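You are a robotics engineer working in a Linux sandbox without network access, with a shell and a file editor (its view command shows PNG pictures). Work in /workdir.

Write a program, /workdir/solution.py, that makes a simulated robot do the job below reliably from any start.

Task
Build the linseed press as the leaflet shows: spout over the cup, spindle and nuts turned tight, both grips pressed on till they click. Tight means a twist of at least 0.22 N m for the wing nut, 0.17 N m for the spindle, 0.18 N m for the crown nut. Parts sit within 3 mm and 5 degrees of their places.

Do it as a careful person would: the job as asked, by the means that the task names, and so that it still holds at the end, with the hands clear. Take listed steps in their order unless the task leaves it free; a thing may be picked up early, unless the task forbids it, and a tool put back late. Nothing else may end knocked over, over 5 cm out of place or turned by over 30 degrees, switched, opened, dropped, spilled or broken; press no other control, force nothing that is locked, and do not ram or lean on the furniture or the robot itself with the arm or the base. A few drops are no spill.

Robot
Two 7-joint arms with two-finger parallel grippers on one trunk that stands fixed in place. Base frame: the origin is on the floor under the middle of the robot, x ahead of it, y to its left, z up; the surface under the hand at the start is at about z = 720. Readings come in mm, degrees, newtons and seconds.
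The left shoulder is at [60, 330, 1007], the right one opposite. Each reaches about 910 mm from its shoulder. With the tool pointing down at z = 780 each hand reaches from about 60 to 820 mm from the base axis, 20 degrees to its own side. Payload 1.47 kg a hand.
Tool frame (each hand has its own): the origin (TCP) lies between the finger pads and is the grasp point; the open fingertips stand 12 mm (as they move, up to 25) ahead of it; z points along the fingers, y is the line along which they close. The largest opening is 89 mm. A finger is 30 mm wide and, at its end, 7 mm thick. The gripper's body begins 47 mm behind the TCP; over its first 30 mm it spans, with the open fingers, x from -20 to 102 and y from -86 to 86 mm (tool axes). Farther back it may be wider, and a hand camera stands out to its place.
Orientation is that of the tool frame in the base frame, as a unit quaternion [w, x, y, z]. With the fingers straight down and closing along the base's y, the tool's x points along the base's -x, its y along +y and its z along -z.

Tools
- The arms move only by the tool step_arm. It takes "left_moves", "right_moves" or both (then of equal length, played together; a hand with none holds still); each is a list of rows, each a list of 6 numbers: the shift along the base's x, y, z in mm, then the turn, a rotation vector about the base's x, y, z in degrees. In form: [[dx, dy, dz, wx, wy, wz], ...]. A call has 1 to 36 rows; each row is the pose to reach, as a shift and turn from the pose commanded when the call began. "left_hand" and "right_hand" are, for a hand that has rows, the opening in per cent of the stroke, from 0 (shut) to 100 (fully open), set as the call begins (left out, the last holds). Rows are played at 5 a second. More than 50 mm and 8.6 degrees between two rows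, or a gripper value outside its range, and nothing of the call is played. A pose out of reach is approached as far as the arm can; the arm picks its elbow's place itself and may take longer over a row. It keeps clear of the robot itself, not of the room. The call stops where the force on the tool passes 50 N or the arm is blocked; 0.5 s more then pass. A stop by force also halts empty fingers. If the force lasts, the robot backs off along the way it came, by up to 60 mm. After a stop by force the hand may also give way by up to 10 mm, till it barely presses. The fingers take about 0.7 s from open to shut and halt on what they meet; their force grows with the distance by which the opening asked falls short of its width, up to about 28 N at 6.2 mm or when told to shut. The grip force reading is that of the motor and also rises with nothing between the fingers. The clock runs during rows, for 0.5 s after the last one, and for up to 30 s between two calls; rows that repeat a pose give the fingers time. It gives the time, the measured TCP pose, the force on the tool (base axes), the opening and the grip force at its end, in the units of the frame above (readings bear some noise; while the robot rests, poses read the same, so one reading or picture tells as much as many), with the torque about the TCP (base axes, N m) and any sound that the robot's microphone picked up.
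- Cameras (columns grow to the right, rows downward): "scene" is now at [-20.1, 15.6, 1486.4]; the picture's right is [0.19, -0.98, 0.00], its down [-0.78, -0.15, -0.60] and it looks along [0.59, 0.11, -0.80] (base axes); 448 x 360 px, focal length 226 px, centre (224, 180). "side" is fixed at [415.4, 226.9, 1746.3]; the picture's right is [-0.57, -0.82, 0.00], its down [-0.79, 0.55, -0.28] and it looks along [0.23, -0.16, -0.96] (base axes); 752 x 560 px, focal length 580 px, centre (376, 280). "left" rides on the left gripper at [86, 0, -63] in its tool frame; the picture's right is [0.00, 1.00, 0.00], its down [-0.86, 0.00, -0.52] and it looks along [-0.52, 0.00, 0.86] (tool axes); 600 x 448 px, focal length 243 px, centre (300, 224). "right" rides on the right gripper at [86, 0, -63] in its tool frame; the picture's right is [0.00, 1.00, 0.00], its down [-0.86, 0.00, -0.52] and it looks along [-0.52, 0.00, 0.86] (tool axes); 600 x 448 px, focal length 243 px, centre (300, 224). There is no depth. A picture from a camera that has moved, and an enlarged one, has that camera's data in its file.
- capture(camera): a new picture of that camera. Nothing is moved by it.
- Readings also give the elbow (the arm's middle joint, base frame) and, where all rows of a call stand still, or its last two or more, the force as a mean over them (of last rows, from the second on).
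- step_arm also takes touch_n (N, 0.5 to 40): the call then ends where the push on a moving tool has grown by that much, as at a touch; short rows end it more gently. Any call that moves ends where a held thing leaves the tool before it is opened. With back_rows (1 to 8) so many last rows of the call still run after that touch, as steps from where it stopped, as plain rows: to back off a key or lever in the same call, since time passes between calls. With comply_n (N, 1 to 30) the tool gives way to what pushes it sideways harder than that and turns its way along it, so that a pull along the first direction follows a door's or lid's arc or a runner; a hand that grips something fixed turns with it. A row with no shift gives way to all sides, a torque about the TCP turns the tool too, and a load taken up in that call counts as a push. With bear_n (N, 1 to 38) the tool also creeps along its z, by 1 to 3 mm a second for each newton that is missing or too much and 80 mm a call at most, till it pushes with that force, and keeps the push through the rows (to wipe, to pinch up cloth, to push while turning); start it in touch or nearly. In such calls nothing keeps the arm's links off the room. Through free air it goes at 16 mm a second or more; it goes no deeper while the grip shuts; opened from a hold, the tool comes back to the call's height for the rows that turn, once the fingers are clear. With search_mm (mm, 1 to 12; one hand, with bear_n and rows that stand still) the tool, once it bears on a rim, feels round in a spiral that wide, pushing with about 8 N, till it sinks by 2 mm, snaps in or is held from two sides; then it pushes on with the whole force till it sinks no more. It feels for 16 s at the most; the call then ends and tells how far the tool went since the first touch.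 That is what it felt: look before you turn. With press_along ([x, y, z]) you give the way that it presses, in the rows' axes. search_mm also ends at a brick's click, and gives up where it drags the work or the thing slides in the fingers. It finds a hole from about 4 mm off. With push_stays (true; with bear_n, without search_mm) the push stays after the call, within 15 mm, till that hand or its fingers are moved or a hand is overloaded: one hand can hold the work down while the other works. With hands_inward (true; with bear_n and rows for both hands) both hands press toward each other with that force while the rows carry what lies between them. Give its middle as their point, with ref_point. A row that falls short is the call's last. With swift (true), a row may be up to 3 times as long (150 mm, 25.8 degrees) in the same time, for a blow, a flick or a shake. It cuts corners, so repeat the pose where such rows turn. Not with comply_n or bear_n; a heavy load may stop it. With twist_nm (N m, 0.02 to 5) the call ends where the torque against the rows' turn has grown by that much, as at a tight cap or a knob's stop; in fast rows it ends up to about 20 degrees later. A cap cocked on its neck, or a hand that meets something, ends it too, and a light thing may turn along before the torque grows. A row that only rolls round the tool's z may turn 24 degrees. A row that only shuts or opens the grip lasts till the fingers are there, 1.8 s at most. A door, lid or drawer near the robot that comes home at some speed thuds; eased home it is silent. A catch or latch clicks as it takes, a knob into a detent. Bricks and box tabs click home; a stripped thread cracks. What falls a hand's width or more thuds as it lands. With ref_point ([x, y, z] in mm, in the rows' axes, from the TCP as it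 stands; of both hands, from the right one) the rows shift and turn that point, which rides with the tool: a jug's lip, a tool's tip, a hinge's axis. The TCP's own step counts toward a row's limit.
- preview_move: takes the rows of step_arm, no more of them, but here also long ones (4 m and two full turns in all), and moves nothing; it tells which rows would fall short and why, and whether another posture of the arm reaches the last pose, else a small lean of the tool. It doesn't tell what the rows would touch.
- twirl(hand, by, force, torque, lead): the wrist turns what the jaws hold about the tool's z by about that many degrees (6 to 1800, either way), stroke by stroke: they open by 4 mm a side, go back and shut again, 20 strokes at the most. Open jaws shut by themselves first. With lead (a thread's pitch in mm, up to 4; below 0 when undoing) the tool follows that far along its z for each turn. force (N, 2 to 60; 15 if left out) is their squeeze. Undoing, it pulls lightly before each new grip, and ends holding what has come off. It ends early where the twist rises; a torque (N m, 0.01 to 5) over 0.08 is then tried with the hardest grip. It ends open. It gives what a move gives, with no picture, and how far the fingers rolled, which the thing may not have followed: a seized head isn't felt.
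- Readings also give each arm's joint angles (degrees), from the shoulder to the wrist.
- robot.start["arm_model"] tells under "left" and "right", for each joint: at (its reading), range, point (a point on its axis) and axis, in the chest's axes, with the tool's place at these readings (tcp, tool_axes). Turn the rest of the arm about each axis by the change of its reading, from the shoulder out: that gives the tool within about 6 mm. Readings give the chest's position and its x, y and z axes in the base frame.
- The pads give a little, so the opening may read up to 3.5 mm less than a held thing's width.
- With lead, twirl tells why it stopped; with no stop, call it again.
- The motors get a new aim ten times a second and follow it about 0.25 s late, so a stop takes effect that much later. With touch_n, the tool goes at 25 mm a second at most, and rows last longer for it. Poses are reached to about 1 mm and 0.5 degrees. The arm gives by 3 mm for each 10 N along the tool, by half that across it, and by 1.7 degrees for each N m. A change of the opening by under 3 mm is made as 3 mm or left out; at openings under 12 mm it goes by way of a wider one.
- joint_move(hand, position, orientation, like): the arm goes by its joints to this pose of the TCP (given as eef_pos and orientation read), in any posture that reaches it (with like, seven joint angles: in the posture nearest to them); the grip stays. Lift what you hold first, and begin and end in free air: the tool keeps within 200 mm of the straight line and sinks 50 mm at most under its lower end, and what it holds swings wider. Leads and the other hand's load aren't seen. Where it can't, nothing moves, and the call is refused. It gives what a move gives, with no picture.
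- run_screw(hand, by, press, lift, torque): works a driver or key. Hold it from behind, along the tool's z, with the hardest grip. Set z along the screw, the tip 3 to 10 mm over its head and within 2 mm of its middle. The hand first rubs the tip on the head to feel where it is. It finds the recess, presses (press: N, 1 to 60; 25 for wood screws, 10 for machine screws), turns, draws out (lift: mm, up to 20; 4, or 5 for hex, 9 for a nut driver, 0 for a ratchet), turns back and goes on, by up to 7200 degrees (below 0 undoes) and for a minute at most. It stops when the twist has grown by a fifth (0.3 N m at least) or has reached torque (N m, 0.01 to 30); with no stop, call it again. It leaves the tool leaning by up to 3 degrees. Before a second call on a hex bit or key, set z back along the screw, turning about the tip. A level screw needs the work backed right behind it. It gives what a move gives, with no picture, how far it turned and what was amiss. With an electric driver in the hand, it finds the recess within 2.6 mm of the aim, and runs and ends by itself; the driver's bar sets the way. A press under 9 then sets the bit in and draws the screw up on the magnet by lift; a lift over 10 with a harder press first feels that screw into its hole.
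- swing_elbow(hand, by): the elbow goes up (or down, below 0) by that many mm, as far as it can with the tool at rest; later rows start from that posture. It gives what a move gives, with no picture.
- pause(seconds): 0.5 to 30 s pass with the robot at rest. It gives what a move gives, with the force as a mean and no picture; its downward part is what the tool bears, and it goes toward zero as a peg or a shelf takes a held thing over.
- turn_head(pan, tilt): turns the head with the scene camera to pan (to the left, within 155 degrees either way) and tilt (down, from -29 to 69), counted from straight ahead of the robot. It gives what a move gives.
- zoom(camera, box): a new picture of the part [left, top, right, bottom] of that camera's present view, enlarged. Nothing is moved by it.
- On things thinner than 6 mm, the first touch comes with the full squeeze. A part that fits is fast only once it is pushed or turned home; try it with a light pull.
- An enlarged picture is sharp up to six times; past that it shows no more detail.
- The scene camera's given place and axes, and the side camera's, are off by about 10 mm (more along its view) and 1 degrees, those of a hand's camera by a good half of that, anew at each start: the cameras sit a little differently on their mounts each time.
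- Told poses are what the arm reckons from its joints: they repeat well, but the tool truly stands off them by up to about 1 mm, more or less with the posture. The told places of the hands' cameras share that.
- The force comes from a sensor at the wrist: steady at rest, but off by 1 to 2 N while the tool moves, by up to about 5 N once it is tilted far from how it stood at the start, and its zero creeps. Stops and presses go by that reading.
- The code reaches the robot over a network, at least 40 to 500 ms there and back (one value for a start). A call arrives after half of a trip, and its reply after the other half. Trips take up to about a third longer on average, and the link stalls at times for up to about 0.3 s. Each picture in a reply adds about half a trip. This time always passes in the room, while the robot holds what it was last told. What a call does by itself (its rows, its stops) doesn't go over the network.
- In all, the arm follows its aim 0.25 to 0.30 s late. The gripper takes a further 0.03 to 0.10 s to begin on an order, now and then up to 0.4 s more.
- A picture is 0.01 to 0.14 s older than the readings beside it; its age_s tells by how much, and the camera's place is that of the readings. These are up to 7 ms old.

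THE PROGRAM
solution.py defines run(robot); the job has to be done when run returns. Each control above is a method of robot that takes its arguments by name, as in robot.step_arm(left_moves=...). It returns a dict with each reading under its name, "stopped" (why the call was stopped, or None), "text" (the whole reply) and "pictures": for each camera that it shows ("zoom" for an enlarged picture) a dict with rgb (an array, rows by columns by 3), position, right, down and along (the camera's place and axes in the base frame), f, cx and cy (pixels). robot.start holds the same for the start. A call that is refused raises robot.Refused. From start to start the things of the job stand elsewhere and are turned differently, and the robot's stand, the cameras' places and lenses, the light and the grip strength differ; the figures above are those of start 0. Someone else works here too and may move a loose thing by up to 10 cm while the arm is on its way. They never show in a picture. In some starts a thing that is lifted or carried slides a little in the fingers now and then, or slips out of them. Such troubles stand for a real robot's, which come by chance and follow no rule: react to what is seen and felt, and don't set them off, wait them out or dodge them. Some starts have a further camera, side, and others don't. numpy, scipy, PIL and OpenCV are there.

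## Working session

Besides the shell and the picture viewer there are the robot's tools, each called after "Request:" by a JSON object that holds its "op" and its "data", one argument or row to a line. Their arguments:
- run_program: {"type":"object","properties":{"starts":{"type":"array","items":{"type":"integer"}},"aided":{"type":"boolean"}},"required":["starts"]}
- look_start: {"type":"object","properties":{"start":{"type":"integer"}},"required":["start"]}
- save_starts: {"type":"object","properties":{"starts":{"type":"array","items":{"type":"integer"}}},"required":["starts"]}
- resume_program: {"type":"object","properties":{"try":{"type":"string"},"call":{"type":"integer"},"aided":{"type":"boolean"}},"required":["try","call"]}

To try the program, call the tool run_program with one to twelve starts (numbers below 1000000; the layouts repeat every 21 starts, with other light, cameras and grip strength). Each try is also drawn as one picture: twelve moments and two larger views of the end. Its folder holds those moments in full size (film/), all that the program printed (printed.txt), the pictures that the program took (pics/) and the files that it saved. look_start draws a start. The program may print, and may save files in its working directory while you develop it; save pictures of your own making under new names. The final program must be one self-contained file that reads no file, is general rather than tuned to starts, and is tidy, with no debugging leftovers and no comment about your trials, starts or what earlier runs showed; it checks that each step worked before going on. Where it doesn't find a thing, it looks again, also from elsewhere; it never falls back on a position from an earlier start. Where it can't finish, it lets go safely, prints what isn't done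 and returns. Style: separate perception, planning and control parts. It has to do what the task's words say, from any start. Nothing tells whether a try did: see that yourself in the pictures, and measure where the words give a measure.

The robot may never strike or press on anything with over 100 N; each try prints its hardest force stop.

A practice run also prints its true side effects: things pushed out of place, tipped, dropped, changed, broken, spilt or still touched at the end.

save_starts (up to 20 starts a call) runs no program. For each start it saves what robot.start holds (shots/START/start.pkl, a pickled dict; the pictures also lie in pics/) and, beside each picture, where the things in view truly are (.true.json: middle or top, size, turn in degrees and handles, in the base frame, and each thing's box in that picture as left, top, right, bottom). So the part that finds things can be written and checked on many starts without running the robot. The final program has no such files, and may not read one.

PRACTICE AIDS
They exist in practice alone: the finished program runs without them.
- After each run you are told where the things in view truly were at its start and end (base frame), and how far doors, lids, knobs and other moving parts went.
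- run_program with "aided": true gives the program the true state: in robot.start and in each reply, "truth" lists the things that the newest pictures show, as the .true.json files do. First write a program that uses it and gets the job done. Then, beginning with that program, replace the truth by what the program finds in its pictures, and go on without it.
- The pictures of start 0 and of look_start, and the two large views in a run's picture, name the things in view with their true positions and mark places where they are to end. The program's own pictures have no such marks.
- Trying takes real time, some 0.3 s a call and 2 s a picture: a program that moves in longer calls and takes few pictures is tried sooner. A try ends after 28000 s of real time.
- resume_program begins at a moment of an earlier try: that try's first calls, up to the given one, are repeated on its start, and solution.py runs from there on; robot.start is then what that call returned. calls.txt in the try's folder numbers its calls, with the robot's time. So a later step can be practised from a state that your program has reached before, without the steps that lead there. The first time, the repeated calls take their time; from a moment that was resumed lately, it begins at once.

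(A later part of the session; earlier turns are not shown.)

```bash
cd /workdir && N=70 ./lg 025_start5 636 9999 'twist|FIT|PLAN|touch|^\[[0-9]+\] [-a-z]|^\[[0-9]+\] [0-9.]+ \[|TROUBLE|-3\.\]|heard' | sed -E 's/\{twist_nm: 0.2\}//'
```

```text
[638] 1183.4 s r 11x[0. 0. -0. -0.18 -0.37 -143.6] {twist_nm: 0.2 bear_n: 3} -> [593.3 41.5 963.5] F [-4.3 -4.6 2.5] w 26.4 
[643] 1196.2 s r 19x[0. 0. -1.11 0. 0. -265.8]  -> [593.1 42.5 962.8] F [1.0 3.7 -0.1] M [0.16 0.09 0.03] w 26.4 
[648] 1208.8 s r 20x[0. 0. -1.11 0. -0. -266.6]  -> [593.4 41.9 961.7] F [-0.1 -2.8 1.8] w 26.4 
[653] 1221.1 s r 20x[0. 0. -1.11 0. -0. -266.6]  -> [593.2 42.6 961.5] F [1.6 1.7 0.0] w 26.8 
[658] 1233.6 s r 20x[0. 0. -1.11 -0. -0. -266.6]  -> [593.3 42.4 959.4] F [0.3 -0.4 -0.6] w 26.8 
[663] 1246.0 s r 20x[0. 0. -1.11 -0. 0. -266.]  -> [593.1 41.8 957.8] F [0.3 -0.3 -0.3] w 26.8 
[668] 1258.8 s r 20x[0. 0. -1.11 0. 0. -266.2]  -> [593.1 41.8 958.9] F [0.5 0.3 2.4] w 26.4 
[673] 1271.3 s r 20x[0. 0. -1.11 0. -0. -266.4]  -> [593.1 42.0 955.8] F [0.5 -0.6 -0.3] w 26.4 
[678] 1282.1 s r 19x[0. 0. -1.1 -0. -0. -265.3]  -> [592.7 42.0 954.8] F [0.2 0.6 -0.5] w 26.8 [34 38 1 65 -1 76 16] STOP the torque grew by the amount asked; 
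[679] 1283.1 s r 1x[0. 0. -0. 0. 0.01 -3.] -> [592.7 42.0 954.8] F [0.5 0.0 -0.5] M [0.03 0.09 0.26] w 26.8 
[680] 1284.1 s r 1x[0. 0. -0. 0. 0.01 -3.] -> [592.7 42.1 954.8] F [0.4 0.0 -0.6] M [0.03 0.05 0.23] w 26.8 
[681] 1285.2 s r 1x[0. 0. -0. 0. 0.01 -3.] -> [592.7 42.1 954.8] F [0.4 -0.2 -0.6] M [0.04 0.04 0.18] w 26.8 
[682] 1286.2 s r 1x[0. 0. -0. 0. 0.01 -3.] -> [592.7 42.1 954.8] F [0.5 -0.2 -0.4] M [0.06 0.07 0.15] w 26.8 
[683] 1287.2 s r 1x[0. 0. -0. 0. 0.01 -3.] -> [592.7 42.1 954.8] F [0.6 -0.5 -0.6] M [0.07 0.08 0.12] w 26.8 
[684] 1288.3 s r 1x[0. 0. -0. 0. 0.01 -3.] -> [592.6 42.1 954.8] F [0.2 -0.4 -0.4] w 26.4 
[685] 1289.3 s r 1x[0. 0. -0. 0. 0.01 -3.] -> [592.6 42.2 954.8] F [0.4 -0.6 -0.5] M [0.05 0.04 0.19] w 26.4 
[686] 1290.3 s r 1x[0. 0. -0. 0. 0.01 -3.] -> [592.5 42.2 954.8] F [0.4 -0.1 -0.8] M [0.04 0.07 0.24] w 26.4 
[687] 1291.3 s r 1x[0. 0. -0. 0. 0.01 -3.] -> [592.5 42.2 954.8] F [0.4 -0.1 -0.7] M [0.05 0.06 0.34] w 26.8 
[688] 1292.3 s r 1x[0. 0. -0. 0. 0.01 -3.] -> [592.5 42.2 954.7] F [0.8 -0.5 -0.4] M [0.07 0.09 0.28] w 26.8 
[689] 1293.3 s r 1x[0. 0. -0. 0. 0.01 -3.] -> [592.5 42.3 954.7] F [0.5 -0.6 -0.6] M [0.06 0.06 0.25] w 26.8 
[690] 1294.3 s r 1x[0. 0. -0. 0. 0.01 -3.] -> [592.4 42.3 954.7] F [0.4 -0.2 -0.5] M [0.01 0.05 0.22] w 26.4 
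[691] 1295.4 s r 1x[0. 0. -0. 0. 0.01 -3.] -> [592.4 42.3 954.7] F [0.5 -0.6 -0.6] M [0.07 0.08 0.26] w 26.4 
[692] 1296.4 s r 1x[0. 0. -0. 0. 0.01 -3.] -> [592.4 42.4 954.7] F [0.5 -0.3 -0.4] M [0.02 0.07 0.32] w 26.4 
[693] 1297.5 s r 1x[0. 0. -0. 0. 0.01 -3.] -> [592.4 42.4 954.7] F [0.2 -0.2 -0.6] M [0.04 0.05 0.28] w 26.8 
[694] 1298.5 s r 1x[0. 0. -0. 0. 0.01 -3.] -> [592.4 42.4 954.7] F [0.5 0.0 -0.6] M [0.03 0.07 0.26] w 26.8 
[695] 1299.5 s r 1x[0. 0. -0. 0. 0.01 -3.] -> [592.4 42.5 954.7] F [0.5 -0.5 -0.7] M [0.04 0.07 0.23] w 26.8 
[696] 1300.5 s r 1x[0. 0. -0. 0. 0.01 -3.] -> [592.2 42.6 954.7] F [-1.3 0.8 -0.3] M [0.1 0.08 0.17] w 26.8 
[697] 1301.6 s r 1x[0. 0. -0. 0. 0.01 -3.] -> [592.8 42.3 954.8] F [-0.1 2.2 -0.7] M [0.07 0.09 0.16] w 26.8 
[698] 1302.6 s r 1x[0. 0. -0. 0. 0.01 -3.] -> [593.5 41.9 955.1] F [0.6 0.5 -0.4] M [0.07 0.09 0.11] w 26.8 
[699] 1303.6 s r 1x[0. 0. -0. 0. 0.01 -3.] -> [593.4 42.0 955.1] F [0.6 -0.1 -0.6] w 26.4 
[702] FIT <module> refine crown nut 0.78 n=326 at [593.6 42.1 929.25] d [0.19 -1.16 2.] w [2.04 1.93 0.]
[702] PLAN grip 0.1s (left 18.3 lean 30 60 tcp array([-18.57 0.  34.39]) from array([771.17 289.79 732.14]) to array([544.96 61.58 926.29]) 39.0 35.0)
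[702] PLAN grip 0.1s None
[708] FIT look_at locate grip 0.82 n=299 at [772.19 290.27 731.87] d [1.04 0.47 -0.27] w [0. 0. -0.03]
[708] FIT look_at refine grip 0.83 n=299 at [772.11 290.35 731.5] d [-0.02 0.09 -0.18] w [0.67 0.06 -0.23]
[710] 1322.9 s l 9x[0. -0. -40.] {touch_n: 5} -> [769.1 324.4 749.8] F [0.3 -0.2 -0.7] w 39.6 
[716] FIT look_in_hand sight_in_hand grip 0.70 n=388 at [544.55 60.94 963.46] d [-0.09 -0.36 -0.] w [-0.51 0.47 0.44]
[717] FIT look_at_press refine base 0.00 n=0 at [594.49 43.26 719.62] d [0. 0. 0.] w [0. 0. 0.]
[717] FIT look_at_press locate base 0.97 n=25 at [583.6 54.9 719.62] d [-11.19 10.12 0.] w [0. 0. 3.55]
[718] FIT line_up refine bar 0.33 n=523 at [581.11 54.83 914.28] d [-1.47 0.11 -1.01] w [0. 0. 0.]
[720] 1340.2 s l 9x[0. 0. -13.] {touch_n: 4} -> [531.1 62.9 969.0] F [-0.9 0.4 0.5] M [-0.11 -0.02 -0.13] w 22.8 
[721] 1342.3 s l 8x[0. 0. -11.5] {touch_n: 4} -> [531.6 63.5 964.6] F [-0.4 0.7 1.2] w 22.8 [51 35 -1 83 -50 99 -51] STOP touch; the commanded pose now lies on the rows line as far along as 
[721] height 4.010091133733795
[722] 1343.6 s l 1x[0. 0. 0.] {hand: 39.4} -> [530.4 63.5 964.3] F [-0.7 0.5 0.6] M [-0.11 0.0 -0.11] w 34.8 heard: thud
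[728] FIT <module> refine grip 0.12 n=303 at [536.61 79.98 932.34] d [0.16 -0.56 2.01] w [0.85 2.96 0.]
[729] 1355.9 s l 14x[0. 0. -40.] {touch_n: 4} -> [537.3 80.6 977.3] F [0.2 0.0 -0.3] w 0.0 
[730] -7.798686270438225 [0. 0.1 -0.5] []
[731] -9.798686270438225 [0.2 0.1 -0.6] []
[732] -11.59868627043818 [0.1 -0.1 -0.6] []
[733] -13.498686270438156 [-0.1 -0.1 -0.4] []
[734] -15.698686270438202 [0.1 0.1 -0.4] []
[735] -17.698686270438202 [0.2 -0.1 -0.4] []
[736] -19.998686270438156 [-0.1 -0.1 -0.4] []
[737] -21.698686270438202 [0. -0.2 -0.5] []
[739] FIT <module> refine grip 0.13 n=281 at [539.57 79.71 927.34] d [1.43 -0.45 1.03] w [-0.49 -2.93 0.]
[739] PLAN grip 0.1s None
[739] PLAN grip 0.2s (right 31.6 lean 30 30 tcp array([18.57 0.  11.61]) from array([816.  -102.09 731.99]) to array([450.71 -113.25 731.5]) 39.0 35.0)
[745] FIT look_at locate grip 0.82 n=251 at [813.72 -102.78 731.88] d [-2.3 -0.76 -0.12] w [0. -0. -0.26]
[745] FIT look_at refine grip 0.81 n=253 at [813.79 -102.8 731.93] d [0.07 -0.02 0.13] w [-0.07 -0.28 -0.03]
[747] 1383.4 s r 10x[-0. -0. -40.] {touch_n: 5} -> [824.9 -105.6 750.2] F [0.0 -0.1 -0.6] w 38.7 
[753] FIT look_in_hand sight_in_hand grip 0.70 n=314 at [450.26 -113.17 757.13] d [-0.33 -0.09 0.64] w [-0.12 0. -0.06]
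[755] 1398.9 s r 7x[-0. 0. -13.5] {touch_n: 4} -> [461.1 -107.1 750.3] F [-0.3 0.0 0.2] w 22.8 [-3 28 41 149 40 -28 -42] STOP touch; the commanded pose now lies on the rows line as far along
[757] PLAN grip 0.0s None
[757] PLAN grip 0.3s (right 21.3 lean 0 0 tcp array([15.49 0.  25.8]) from array([450.71 -113.25 731.5]) to array([450.71 -113.25 731.5]) 39.0 35.0)
[762] FIT look_at locate grip 0.89 n=250 at [450.31 -110.88 731.98] d [-0.41 2.38 0.48] w [-0. 0. 0.03]
[762] FIT look_at refine grip 0.90 n=251 at [450.39 -110.82 731.99] d [0.09 0.05 0.09] w [0.13 -0.23 -0.01]
[764] 1413.7 s r 10x[0. 0. -40.] {touch_n: 5} -> [472.8 -97.7 747.1] F [0.4 -0.3 -0.5] w 38.7 
[770] FIT look_in_hand sight_in_hand grip 0.84 n=326 at [450.62 -113.74 757.37] d [-0.43 -0.2 0.77] w [-0.06 -0.04 -0.]
[772] 1425.3 s r 7x[-0. -0. -13.5] {touch_n: 4} -> [473.7 -100.0 747.1] F [0.2 -0.3 -0.4] w 22.4 [29 23 0 128 0 29 -1] STOP touch; the commanded pose now lies on the rows line as far along a
[774] PLAN grip 0.0s None
```

```bash
cd /workdir; ls; wc -l src/*.py dev/*.py; cat mk; cat src/a_geometry.py src/b_parts.py
```

```text
dev
lg
mk
pics
runs
shots
solution.py
src
start0
   291 src/a_geometry.py
   173 src/b_parts.py
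   241 src/c_edges.py
   171 src/d_detect.py
   127 src/e_eyes.py
   149 src/f_planning.py
   161 src/g_grasps.py
   113 src/h_arms.py
   120 src/i_scene.py
    59 src/j_steps.py
   248 src/k_hands.py
    61 src/l_job.py
    23 dev/c4.py
    19 dev/dv.py
    38 dev/e4.py
    21 dev/e5.py
    33 dev/f1.py
    27 dev/f3.py
   112 dev/g0.py
    46 dev/hooks.py
    12 dev/lv.py
     9 dev/mont.py
     6 dev/pm.py
     7 dev/pp.py
    62 dev/run.py
    35 dev/sv.py
    25 dev/w1.py
    31 dev/w2.py
    40 dev/w3.py
    81 dev/xl.py
  2541 total
#!/bin/bash
# usage: mk '{"until":3}'  -> dev build;  mk final -> final build
cd /workdir
if [ "$1" = final ]; then cat src/*.py > solution.py; else echo "${1:-{\}}" > dev/cfg.json; cat src/*.py dev/hooks.py dev/run.py > solution.py; fi
python3 -m py_compile solution.py && rm -rf __pycache__
import collections
import copy
import functools
import itertools
import re

import cv2
import numpy as np
from scipy.spatial.transform import Rotation

# =============================================================================
# Geometry: poses are 4x4 matrices, lengths are mm and angles are degrees
# =============================================================================

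X, Y, Z = np.eye(3)


def norm(v):
    return float(np.linalg.norm(v))


def unit(v):
    v = np.asarray(v, float)
    return v / np.maximum(np.linalg.norm(v, axis=-1, keepdims=True), 1e-12)


def wrap(angle, period=360.0):
    return (angle + period / 2) % period - period / 2


def bearing(v):
    return float(np.degrees(np.arctan2(v[1], v[0])))


def heading(angle):
    return np.array([np.cos(np.radians(angle)), np.sin(np.radians(angle)), 0.0])


def angle_between(a, b):
    return float(np.degrees(np.arccos(np.clip(unit(a) @ unit(b), -1, 1))))


def rotation(vector):
    """The matrix of a rotation vector."""
    return cv2.Rodrigues(np.radians(np.asarray(vector, float)))[0]


def rotation_vector(matrix):
    return np.degrees(Rotation.from_matrix(matrix[:3, :3]).as_rotvec())


def frame(position=(0, 0, 0), axes=None):
    pose = np.eye(4)
    pose[:3, 3] = position
    if axes is not None:
        pose[:3, :3] = axes[:3, :3]
    return pose


def shift(x=0.0, y=0.0, z=0.0):
    return frame((x, y, z))


def turn(x=0.0, y=0.0, z=0.0):
    return frame(axes=rotation((x, y, z)))


def inverse(pose):
    back = pose[:3, :3].T
    return frame(-back @ pose[:3, 3], back)


def thinned(points, spacing):
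    """One point from each cube of that size."""
    return points[np.unique((points // spacing) @ (1.0, 4096.0, 4096.0 ** 2), return_index=True)[1]]


def apply(pose, points):
    return np.asarray(points, float) @ pose[:3, :3].T + pose[:3, 3]


def moved(pose, by):
    return frame(pose[:3, 3] + by, pose)


def turned_about(pose, pivot, vector):
    """The pose after a turn by a rotation vector about a point, both in the base frame."""
    matrix = rotation(vector)
    return frame(pivot + matrix @ (pose[:3, 3] - pivot), matrix @ pose[:3, :3])


def swing(source, target):
    """The shortest rotation vector that takes one direction to another."""
    return unit(np.cross(source, target)) * angle_between(source, target)


def between(a, b, share):
    """The pose at a share of the straight way from a to b."""
    vector = rotation_vector(b[:3, :3] @ a[:3, :3].T)
    return frame(a[:3, 3] + share * (b[:3, 3] - a[:3, 3]), rotation(vector * share) @ a[:3, :3])


def distance(a, b):
    """How far two poses are apart, as a length and an angle."""
    return norm(a[:3, 3] - b[:3, 3]), norm(rotation_vector(a[:3, :3] @ b[:3, :3].T))


def lean(pose):
    return angle_between(pose[:3, 2], Z)


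def yaw(pose):
    return bearing(pose[:3, 0])


class Solid:
    """A convex or hollow piece of a shape, described by a flat outline in its own frame."""

    SKIN = 0.25  # a ray is hidden only where it runs deeper than this through the solid

    def __init__(self, outline, low, high, place, drawn, opaque=True):
        self.outline = np.array(outline, float)
        self.low, self.high = np.array(low, float), np.array(high, float)
        self.place = np.eye(4) if place is None else place
        self.back = inverse(self.place)
        self.drawn, self.opaque = drawn, opaque
        self.cell = max(0.1, np.ptp(self.outline, axis=0).max() / 700)
        self.corner = self.outline.min(0) - 1
        raster = np.zeros(((self.outline.max(0) + 1 - self.corner) / self.cell).astype(int)[::-1], np.uint8)
        cv2.fillPoly(raster, [np.round((self.outline - self.corner) / self.cell).astype(np.int32)], 1)
        self.raster = cv2.distanceTransform(raster, cv2.DIST_L2, 3) * self.cell > self.SKIN + self.cell

    def placed(self, pose):
        other = copy.copy(self)
        other.place = pose @ self.place
        other.back = inverse(other.place)
        return other

    def rim(self, step):
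        """Evenly spread points on the flat outline."""
        return np.vstack([np.linspace(a, b, int(norm(b - a) / step) + 1, endpoint=False)
                          for a, b in zip(self.outline, np.roll(self.outline, -1, 0))])

    def covers(self, a, b):
        rows, columns = self.raster.shape
        i = np.clip(((a - self.corner[0]) / self.cell + 0.5).astype(int), 0, columns - 1)
        j = np.clip(((b - self.corner[1]) / self.cell + 0.5).astype(int), 0, rows - 1)
        return self.raster[j, i]

    def hides(self, points, eye):
        """Which of the points cannot be seen from the eye, both in the shape's frame."""
        start = apply(self.back, points)
        ray = apply(self.back, eye) - start
        ray[np.abs(ray) < 1e-9] = 1e-9
        a, b = (self.low - start) / ray, (self.high - start) / ray
        enter = np.maximum(np.minimum(a, b).max(1), 0)
        leave = np.minimum(np.maximum(a, b).min(1), 1)
        hidden = leave > enter
        if hidden.any():
            steps = enter[hidden, None] + (leave - enter)[hidden, None] * np.linspace(0.01, 0.99, 28) ** 1.4
            hidden[hidden] = self.inside(start[hidden, None] + steps[..., None] * ray[hidden, None]).any(1)
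        return hidden

    @staticmethod
    def line(a, b, step):
        count = max(1, int(norm(b - a) / step))
        share = (np.arange(count)[:, None] + 0.5) / count
        return a + share * (b - a), np.tile(unit(b - a), (count, 1))

    def edges(self, eye, step):
        """Points and tangents on the sharp edges and on the silhouette, in the shape's frame."""
        pieces = self.local_edges(apply(self.back, eye), step) if self.drawn else []
        if not pieces:
            return np.zeros((0, 3)), np.zeros((0, 3))
        points, tangents = (np.vstack(column) for column in zip(*pieces))
        return apply(self.place, points), tangents @ self.place[:3, :3].T


class Lathe(Solid):
    """A profile of (radius, z) corners turned about z. A third entry marks a corner as smooth."""

    def __init__(self, profile, place=None, drawn=True):
        self.sharp = [corner[:2] for corner in profile if len(corner) == 2 and corner[0] > 0]
        outline = np.array([corner[:2] for corner in profile], float)
        self.sides = [(a, b) for a, b in zip(outline[:-1], outline[1:]) if b[1] > a[1] and a[0] + b[0] > 0]
        radius = outline[:, 0].max()
        low, high = (-radius, -radius, outline[:, 1].min()), (radius, radius, outline[:, 1].max())
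        outline = outline.copy()
        outline[outline[:, 0] == 0, 0] = -1
        super().__init__(outline, low, high, place, drawn)

    def inside(self, p):
        return self.covers(np.hypot(p[..., 0], p[..., 1]), p[..., 2])

    def surface(self, step):
        rings = []
        for radius, z in self.rim(step):
            angles = np.linspace(0, 2 * np.pi, int(2 * np.pi * max(radius, 0) / step) + 1, endpoint=False)
            rings.append(np.column_stack([radius * np.cos(angles), radius * np.sin(angles), 0 * angles + z]))
        return apply(self.place, np.vstack(rings))

    def local_edges(self, eye, step):
        pieces = []
        for radius, z in self.sharp:
            angles = np.linspace(0, 2 * np.pi, max(8, int(2 * np.pi * radius / step)), endpoint=False)
            c, s = np.cos(angles), np.sin(angles)
            pieces.append((np.column_stack([radius * c, radius * s, 0 * c + z]), np.column_stack([-s, c, 0 * c])))
        for (r0, z0), (r1, z1) in self.sides:
            cosine = (r0 + (r1 - r0) / (z1 - z0) * (eye[2] - z0)) / max(np.hypot(eye[0], eye[1]), 1e-6)
            if abs(cosine) < 1 and np.hypot(r1 - r0, z1 - z0) > step / 2:
                for sign in (1, -1):
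                    radial = heading(bearing(eye) + sign * np.degrees(np.arccos(cosine)))
                    pieces.append(self.line(r0 * radial + z0 * Z, r1 * radial + z1 * Z, step))
        return pieces


class Prism(Solid):
    """An outline of (x, y) corners drawn out along z."""

    def __init__(self, outline, bottom, top, place=None, drawn=True, opaque=True):
        outline = np.array(outline, float)
        super().__init__(outline, (*outline.min(0), bottom), (*outline.max(0), top), place, drawn, opaque)

    def inside(self, p):
        level = (p[..., 2] > self.low[2] + self.SKIN) & (p[..., 2] < self.high[2] - self.SKIN)
        return level & self.covers(p[..., 0], p[..., 1])

    def surface(self, step):
        cap = np.mgrid[self.low[0]:self.high[0]:step, self.low[1]:self.high[1]:step].reshape(2, -1).T
        cap, rim = cap[self.covers(*cap.T)], self.rim(step)
        levels = np.linspace(self.low[2], self.high[2], int((self.high[2] - self.low[2]) / step) + 2)
        layers = [(rim, z) for z in levels] + [(cap, levels[0]), (cap, levels[-1])]
        return apply(self.place, np.vstack([np.column_stack([flat, np.full(len(flat), z)]) for flat, z in layers]))

    def local_edges(self, eye, step):
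        corners = np.column_stack([self.outline, np.zeros(len(self.outline))])
        bottom, top = self.low[2] * Z, self.high[2] * Z
        pieces = []
        for before, corner, after in zip(np.roll(corners, 1, 0), corners, np.roll(corners, -1, 0)):
            if norm(after - corner) > step / 2:
                pieces += [self.line(corner + level, after + level, step) for level in (bottom, top)]
            facing = [np.cross(side, eye - corner)[2] > 0 for side in (corner - before, after - corner)]
            if facing[0] != facing[1] or angle_between(corner - before, after - corner) > 40:
                pieces.append(self.line(corner + bottom, corner + top, step))
        return pieces


def block(xs, ys, zs, place=None, **looks):
    return Prism([(xs[0], ys[0]), (xs[1], ys[0]), (xs[1], ys[1]), (xs[0], ys[1])], *zs, place, **looks)


def rounded(corners, radius):
    """A convex, anticlockwise outline with its corners rounded."""
    corners = np.array(corners, float)
    outline = []
    for before, corner, after in zip(np.roll(corners, 1, 0), corners, np.roll(corners, -1, 0)):
        first = bearing(corner - before) - 90
        sweep = wrap(bearing(after - corner) - 90 - first)
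        centre = corner - heading(first + sweep / 2)[:2] * radius / np.cos(np.radians(sweep / 2))
        outline += [centre + radius * heading(a)[:2] for a in np.linspace(first, first + sweep, 5)]
    return outline


class Shape:
    """A union of solids."""

    def __init__(self, *solids):
        self.solids = solids
        corners = np.vstack([apply(s.place, list(itertools.product(*zip(s.low, s.high)))) for s in solids])
        self.low, self.high = corners.min(0), corners.max(0)
        self.middle = (self.low + self.high) / 2
        self.radius = norm(self.high - self.low) / 2
        self.corners = np.array(list(itertools.product(*zip(self.low, self.high))))

    def hides(self, points, eye):
        hidden = np.zeros(len(points), bool)
        for solid in self.solids:
            if solid.opaque:
                hidden[~hidden] = solid.hides(points[~hidden], eye)
        return hidden

    def surface(self):
        return np.vstack([solid.surface(1.2) for solid in self.solids]).astype(np.float32)

    def placed(self, pose):
        return [solid.placed(pose) for solid in self.solids]

    def edges(self, eye, step):
        points, tangents = zip(*(solid.edges(eye, step) for solid in self.solids))
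        return np.vstack(points), np.vstack(tangents)


# =============================================================================
# The kit and the hand: shapes in their own frames, z up as the leaflet draws them
# =============================================================================

TABLE = 720.0
ROD_X, ROD_TOP, SEAT_Y = 68.0, 182.0, -79.0
PIN_X, PIN_TOP = 52.0, 28.0
RACK_PEG_X, RACK_TOP = 60.0, 12.0


class Hold:
    """Where the fingers may close on a part: along a span of a line that runs with its z.

    turns lists the ways that the fingers may close, counted from the part's y; None allows all.
    """

    def __init__(self, width, span, x=0.0, turns=None, cost=0.0):
        self.width, self.span, self.x, self.cost = width, span, x, cost
        self.turns = range(0, 360, 15) if turns is None else [a + half for a in turns for half in (0, 180)]


class Kind:
    """A sort of part.

    period: after how many degrees about z it looks the same again, 0 if it is round.
    rests: the turns about x that it can lie in; the first `usual` of them are those of a kit laid out.
    staged: those in which it may be set down between two grasps.
    """

    def __init__(self, name, solids, colour, count=1, period=0, holds=(), rests=(0,), usual=1, staged=(0, 90)):
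        self.name, self.colour, self.count, self.period, self.holds = name, colour, count, period, holds
        self.shape = Shape(*solids)
        self.rests, self.usual, self.staged = rests, usual, staged

    def resting(self, x, y, angle, rest=0):
        """The pose on the table with the part's middle over x, y."""
        pose = turn(z=angle) @ turn(x=rest)
        middle = apply(pose, self.shape.middle)
        return moved(pose, (x - middle[0], y - middle[1], TABLE - self.depth(rest)))

    @functools.cache
    def depth(self, rest):
        return float(apply(turn(x=rest), self.shape.surface)[:, 2].min())

    def headings(self, rest, step):
        """The turns about the vertical that look different in that rest."""
        period = self.period if rest % 180 == 0 else 360
        return np.arange(0, period, step) if period else [0]


def both_ends(make):
    return [make(turn(z=angle)) for angle in (0, 180)]


BASE = Kind("base", [
    Prism(rounded([(-97.8, 57.8), (-97.8, -29.8), (-49.7, -107.8), (49.7, -107.8), (97.8, -29.8), (97.8, 57.8)], 15),
          1.5, 13.7),
    *both_ends(lambda end: Lathe([(0, 12), (3.9, 12, 0), (3.9, 180), (3, ROD_TOP), (0, ROD_TOP)], end @ shift(ROD_X))),
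    Lathe([(0, 12), (18, 12, 0), (18, 46, 0), (48, 46, 0), (48, 51.7), (0, 51.7)]),
    Lathe([(22.2, 14), (25.3, 14, 0), (25.3, 18.4), (23.8, 18.4), (22.2, 17, 0)], shift(y=SEAT_Y)),
    *[block((42.6, 46.5), (-6, 6), (51, 57.5), turn(z=angle), drawn=False) for angle in (90, 20, 160, -38, -142)],
    *[block(xs, (-48, -43), (51, 57.5), drawn=False) for xs in ((-15, -10.5), (10.5, 15))],
], "green", period=360)

RACK = Kind("rack", [
    block((-85, 85), (-28, 28), (0, 11)),
    Lathe([(6.6, 11, 0), (11.9, 11, 0), (11.9, 40.5), (6.6, 40.5)]),
], "wood", period=180)

CUP = Kind("cup", [
    Lathe([(0, 0), (19, 0), (21, 2), (21, 31.9), (19.4, 33), (17.9, 31.9), (17.9, 3, 0), (0, 3)]),
], "steel", holds=[Hold(42, (3, 31))], rests=(0, 90, 180))

PAN = Kind("pan", [
    Lathe([(0, 0), (42, 0), (42, 17.1), (39, 17.1), (39, 3), (5, 3), (5, 8.7), (3.5, 11.2), (0, 11.2)]),
    *[block(xs, (-65.8, -41), (0, 17.1)) for xs in ((-9.6, -6.9), (6.9, 9.6))],
    block((-9.6, 9.6), (-65.8, -41), (0, 3), drawn=False),
], "steel", period=360, holds=[Hold(84, (1, 17), turns=range(45, 136, 15))], rests=(0, 180))

PLATE = Kind("plate", [
    Lathe([(5.5, 0), (21.6, 0), (21.6, 10.4), (20.1, 12), (18.3, 12), (17.3, 11, 0), (16.4, 12), (12.4, 12),
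           (11.4, 11, 0), (10.4, 12), (5.5, 12)]),
], "brass", holds=[Hold(43.2, (0.5, 10.4))], rests=(0, 180, 90))

RING = Kind("ring", [
    Lathe([(22.2, 4.7), (25.6, 4.7, 0), (25.6, 0), (29.2, 0), (29.2, 17.1), (28.5, 17.9), (25.2, 17.9), (25.2, 20.8),
           (24.2, 21.8), (23.2, 21.8), (22.2, 20.8)]),
], "steel", count=3, holds=[Hold(58.4, (0.5, 17))], rests=(0, 180, 90))

PUCK = Kind("puck", [
    Lathe([(0, 0), (19.5, 0, 0), (21, 1.5), (21, 22), (19, 24), (0, 24)]),
], "wood", holds=[Hold(42, (2, 22))], rests=(0, 90))

PISTON = Kind("piston", [
    Lathe([(0, 0), (20.3, 0, 0), (21.7, 1.5), (21.7, 19), (20.7, 20), (12, 20, 0), (12, 35), (11, 36, 0), (0, 36)]),
], "green", holds=[Hold(24, (21, 35)), Hold(43.4, (2, 19), cost=2)], rests=(0, 90, 180, 122))

PILLAR = Kind("pillar", [
    Lathe([(4.55, 1.5), (6.1, 0), (10, 0), (10, 125), (6.1, 125), (4.55, 123.5)]),
], "steel", count=2, holds=[Hold(20, (95, 124)), Hold(20, (65, 95), cost=2)], rests=(90, 0), usual=0, staged=(90,))

CROSSHEAD = Kind("crosshead", [
    *both_ends(lambda end: Lathe([(4.7, 0), (14, 0), (14, 17.6), (4.7, 17.6)], end @ shift(ROD_X))),
    *both_ends(lambda end: Prism([(14, 0), (58, 0), (58, 14.5), (14, 20.5)], -9, 9, end @ turn(x=90))),
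    Lathe([(6.5, 0), (17, 0), (17, 23.6), (8, 23.6), (6.5, 22.2)]),
], "green", period=180, rests=(0, 90, -90, 180),
    holds=[Hold(34, (1, 23), turns=(-15, 0, 15)),
           *[Hold(18, (1, 16), x, turns=(0,), cost=6) for x in (-36, 36)],
           *[Hold(28, (1, 17), x, turns=(-30, -15, 0, 15, 30), cost=12) for x in (-ROD_X, ROD_X)]])

WASHER = Kind("washer", [
    Lathe([(4.55, 1.05), (5.55, 0), (12, 0), (12, 6), (5.55, 6), (4.55, 4.95)]),
], "steel", count=2, holds=[Hold(24, (0, 6))])

WING_NUT = Kind("wing nut", [
    Lathe([(4.3, 0), (9.1, 0), (9.1, 11.6), (4.3, 11.6)]),
    *both_ends(lambda end: Prism([(8, 0.6), (9.3, 0.6), (19.7, 12.8), (19.1, 19.1), (14.2, 19.8), (7.9, 11.6)],
                                 -1.7, 1.7, end @ turn(x=90))),
], "brass", count=2, period=180, holds=[Hold(18.2, (0, 11.5), turns=(0,))], rests=(0, 180, 125, -125))

SPINDLE_BODY = Lathe([(0, 0), (3, 0), (4.8, 3.1, 0), (4.8, 23, 0), (5.85, 23), (5.85, 53, 0), (12.8, 53, 0), (13.9, 54.1),
                      (13.9, 66.1), (12.8, 67.2, 0), (2.9, 67.2, 0), (2.9, 90.2), (1.7, 91.5, 0), (0, 91.5)])
SPINDLE = Kind("spindle", [
    SPINDLE_BODY, Lathe([(0, 67), (6, 67, 0), (6, 78.8, 0), (0, 78.8)], drawn=False),
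], "steel", holds=[Hold(27.8, (54, 66)), Hold(11.7, (25, 51), cost=5)], rests=(80, 114), staged=(80,))
SPINDLE_WITH_DRIVE = Shape(SPINDLE_BODY, block((-5.9, 5.9), (-3.9, 3.9), (67.2, 78.6)))

BAR = Kind("bar", [
    *both_ends(lambda end: Lathe([(0, 0), (12, 0), (12, 11), (4, 11, 0), (4, 26.3), (3, PIN_TOP), (0, PIN_TOP)],
                                 end @ shift(PIN_X))),
    *both_ends(lambda end: Prism([(12, -8.45), (44, -6.3), (44, 6.3), (12, 8.45)], 0, 11.9, end)),
    block((-13.3, 13.3), (-11.4, 11.4), (0, 11.9)),
    block((-6.45, 6.45), (-4.5, 4.5), (6, 11.9), opaque=False),
], "green", period=180, rests=(0, 90, -90, 180),
    holds=[Hold(22.8, (0.5, 11.5), turns=(0,)), *[Hold(8, (13, 26), x, cost=12) for x in (-PIN_X, PIN_X)]])

CROWN = Kind("crown nut", [
    Lathe([(3.2, 10), (3.2, 0), (13.4, 0), (13.4, 15.3), (11, 18, 0), (6, 20.3, 0), (0, 21)]),
], "brass", holds=[Hold(26.8, (0.5, 15))], rests=(0, 90, 180))

GRIP = Kind("grip", [
    Lathe([(0, 17), (4.2, 17, 0), (4.2, 1.2), (5.5, 0), (9.5, 0), (11.5, 18), (11.5, 28, 0), (9, 33), (0, 33)]),
], "wood", count=2, holds=[Hold(23, (17, 29))], rests=(90, 83.7, 0, 180), usual=2)

KINDS = [BASE, RACK, CROSSHEAD, BAR, PISTON, PLATE, CROWN, WING_NUT, PUCK, GRIP, PAN, RING, CUP, WASHER, SPINDLE, PILLAR]

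STROKE = 88.8
CAMERA_MOUNT = frame((86, 0, -63), np.array([[0, 1, 0], [-0.85618, 0, -0.51668], [-0.51668, 0, 0.85618]]).T)
PAD_HALF, PAD_SETBACK, PAD_LENGTH = 14.65, 1.55, 37.4


def fingertip(opening):
    """How far the fingertips stand ahead of the TCP."""
    return np.sqrt(55 ** 2 - (opening / 2 - 9) ** 2) - 30.45


FINGER = Shape(
    Prism(rounded([(-PAD_HALF, -38.95), (PAD_HALF, -38.95), (PAD_HALF, -PAD_SETBACK), (-PAD_HALF, -PAD_SETBACK)], 3),
          -2.1, -0.06),
    Prism([(-15.8, -40.1), (15.8, -40.1)] + rounded([(-15.8, -40), (15.8, -40), (15.8, 0), (-15.8, 0)], 4.2)[10:],
          -7.07, -2.1),
    block((-7.7, 7.7), (-40, -11.55), (-14.04, -7.07)),
    block((-12, 12), (-62, -33), (-28, -7.5), drawn=False),
    block((-8, 8), (-56, -40.6), (-25, -3), drawn=False),
)


def finger_shape(opening):
    """Both fingers in the tool frame."""
    return Shape(*[solid for side in (0, 180)
                   for solid in FINGER.placed(turn(z=side) @ shift(0, opening / 2, fingertip(opening)) @ turn(x=90))])
```

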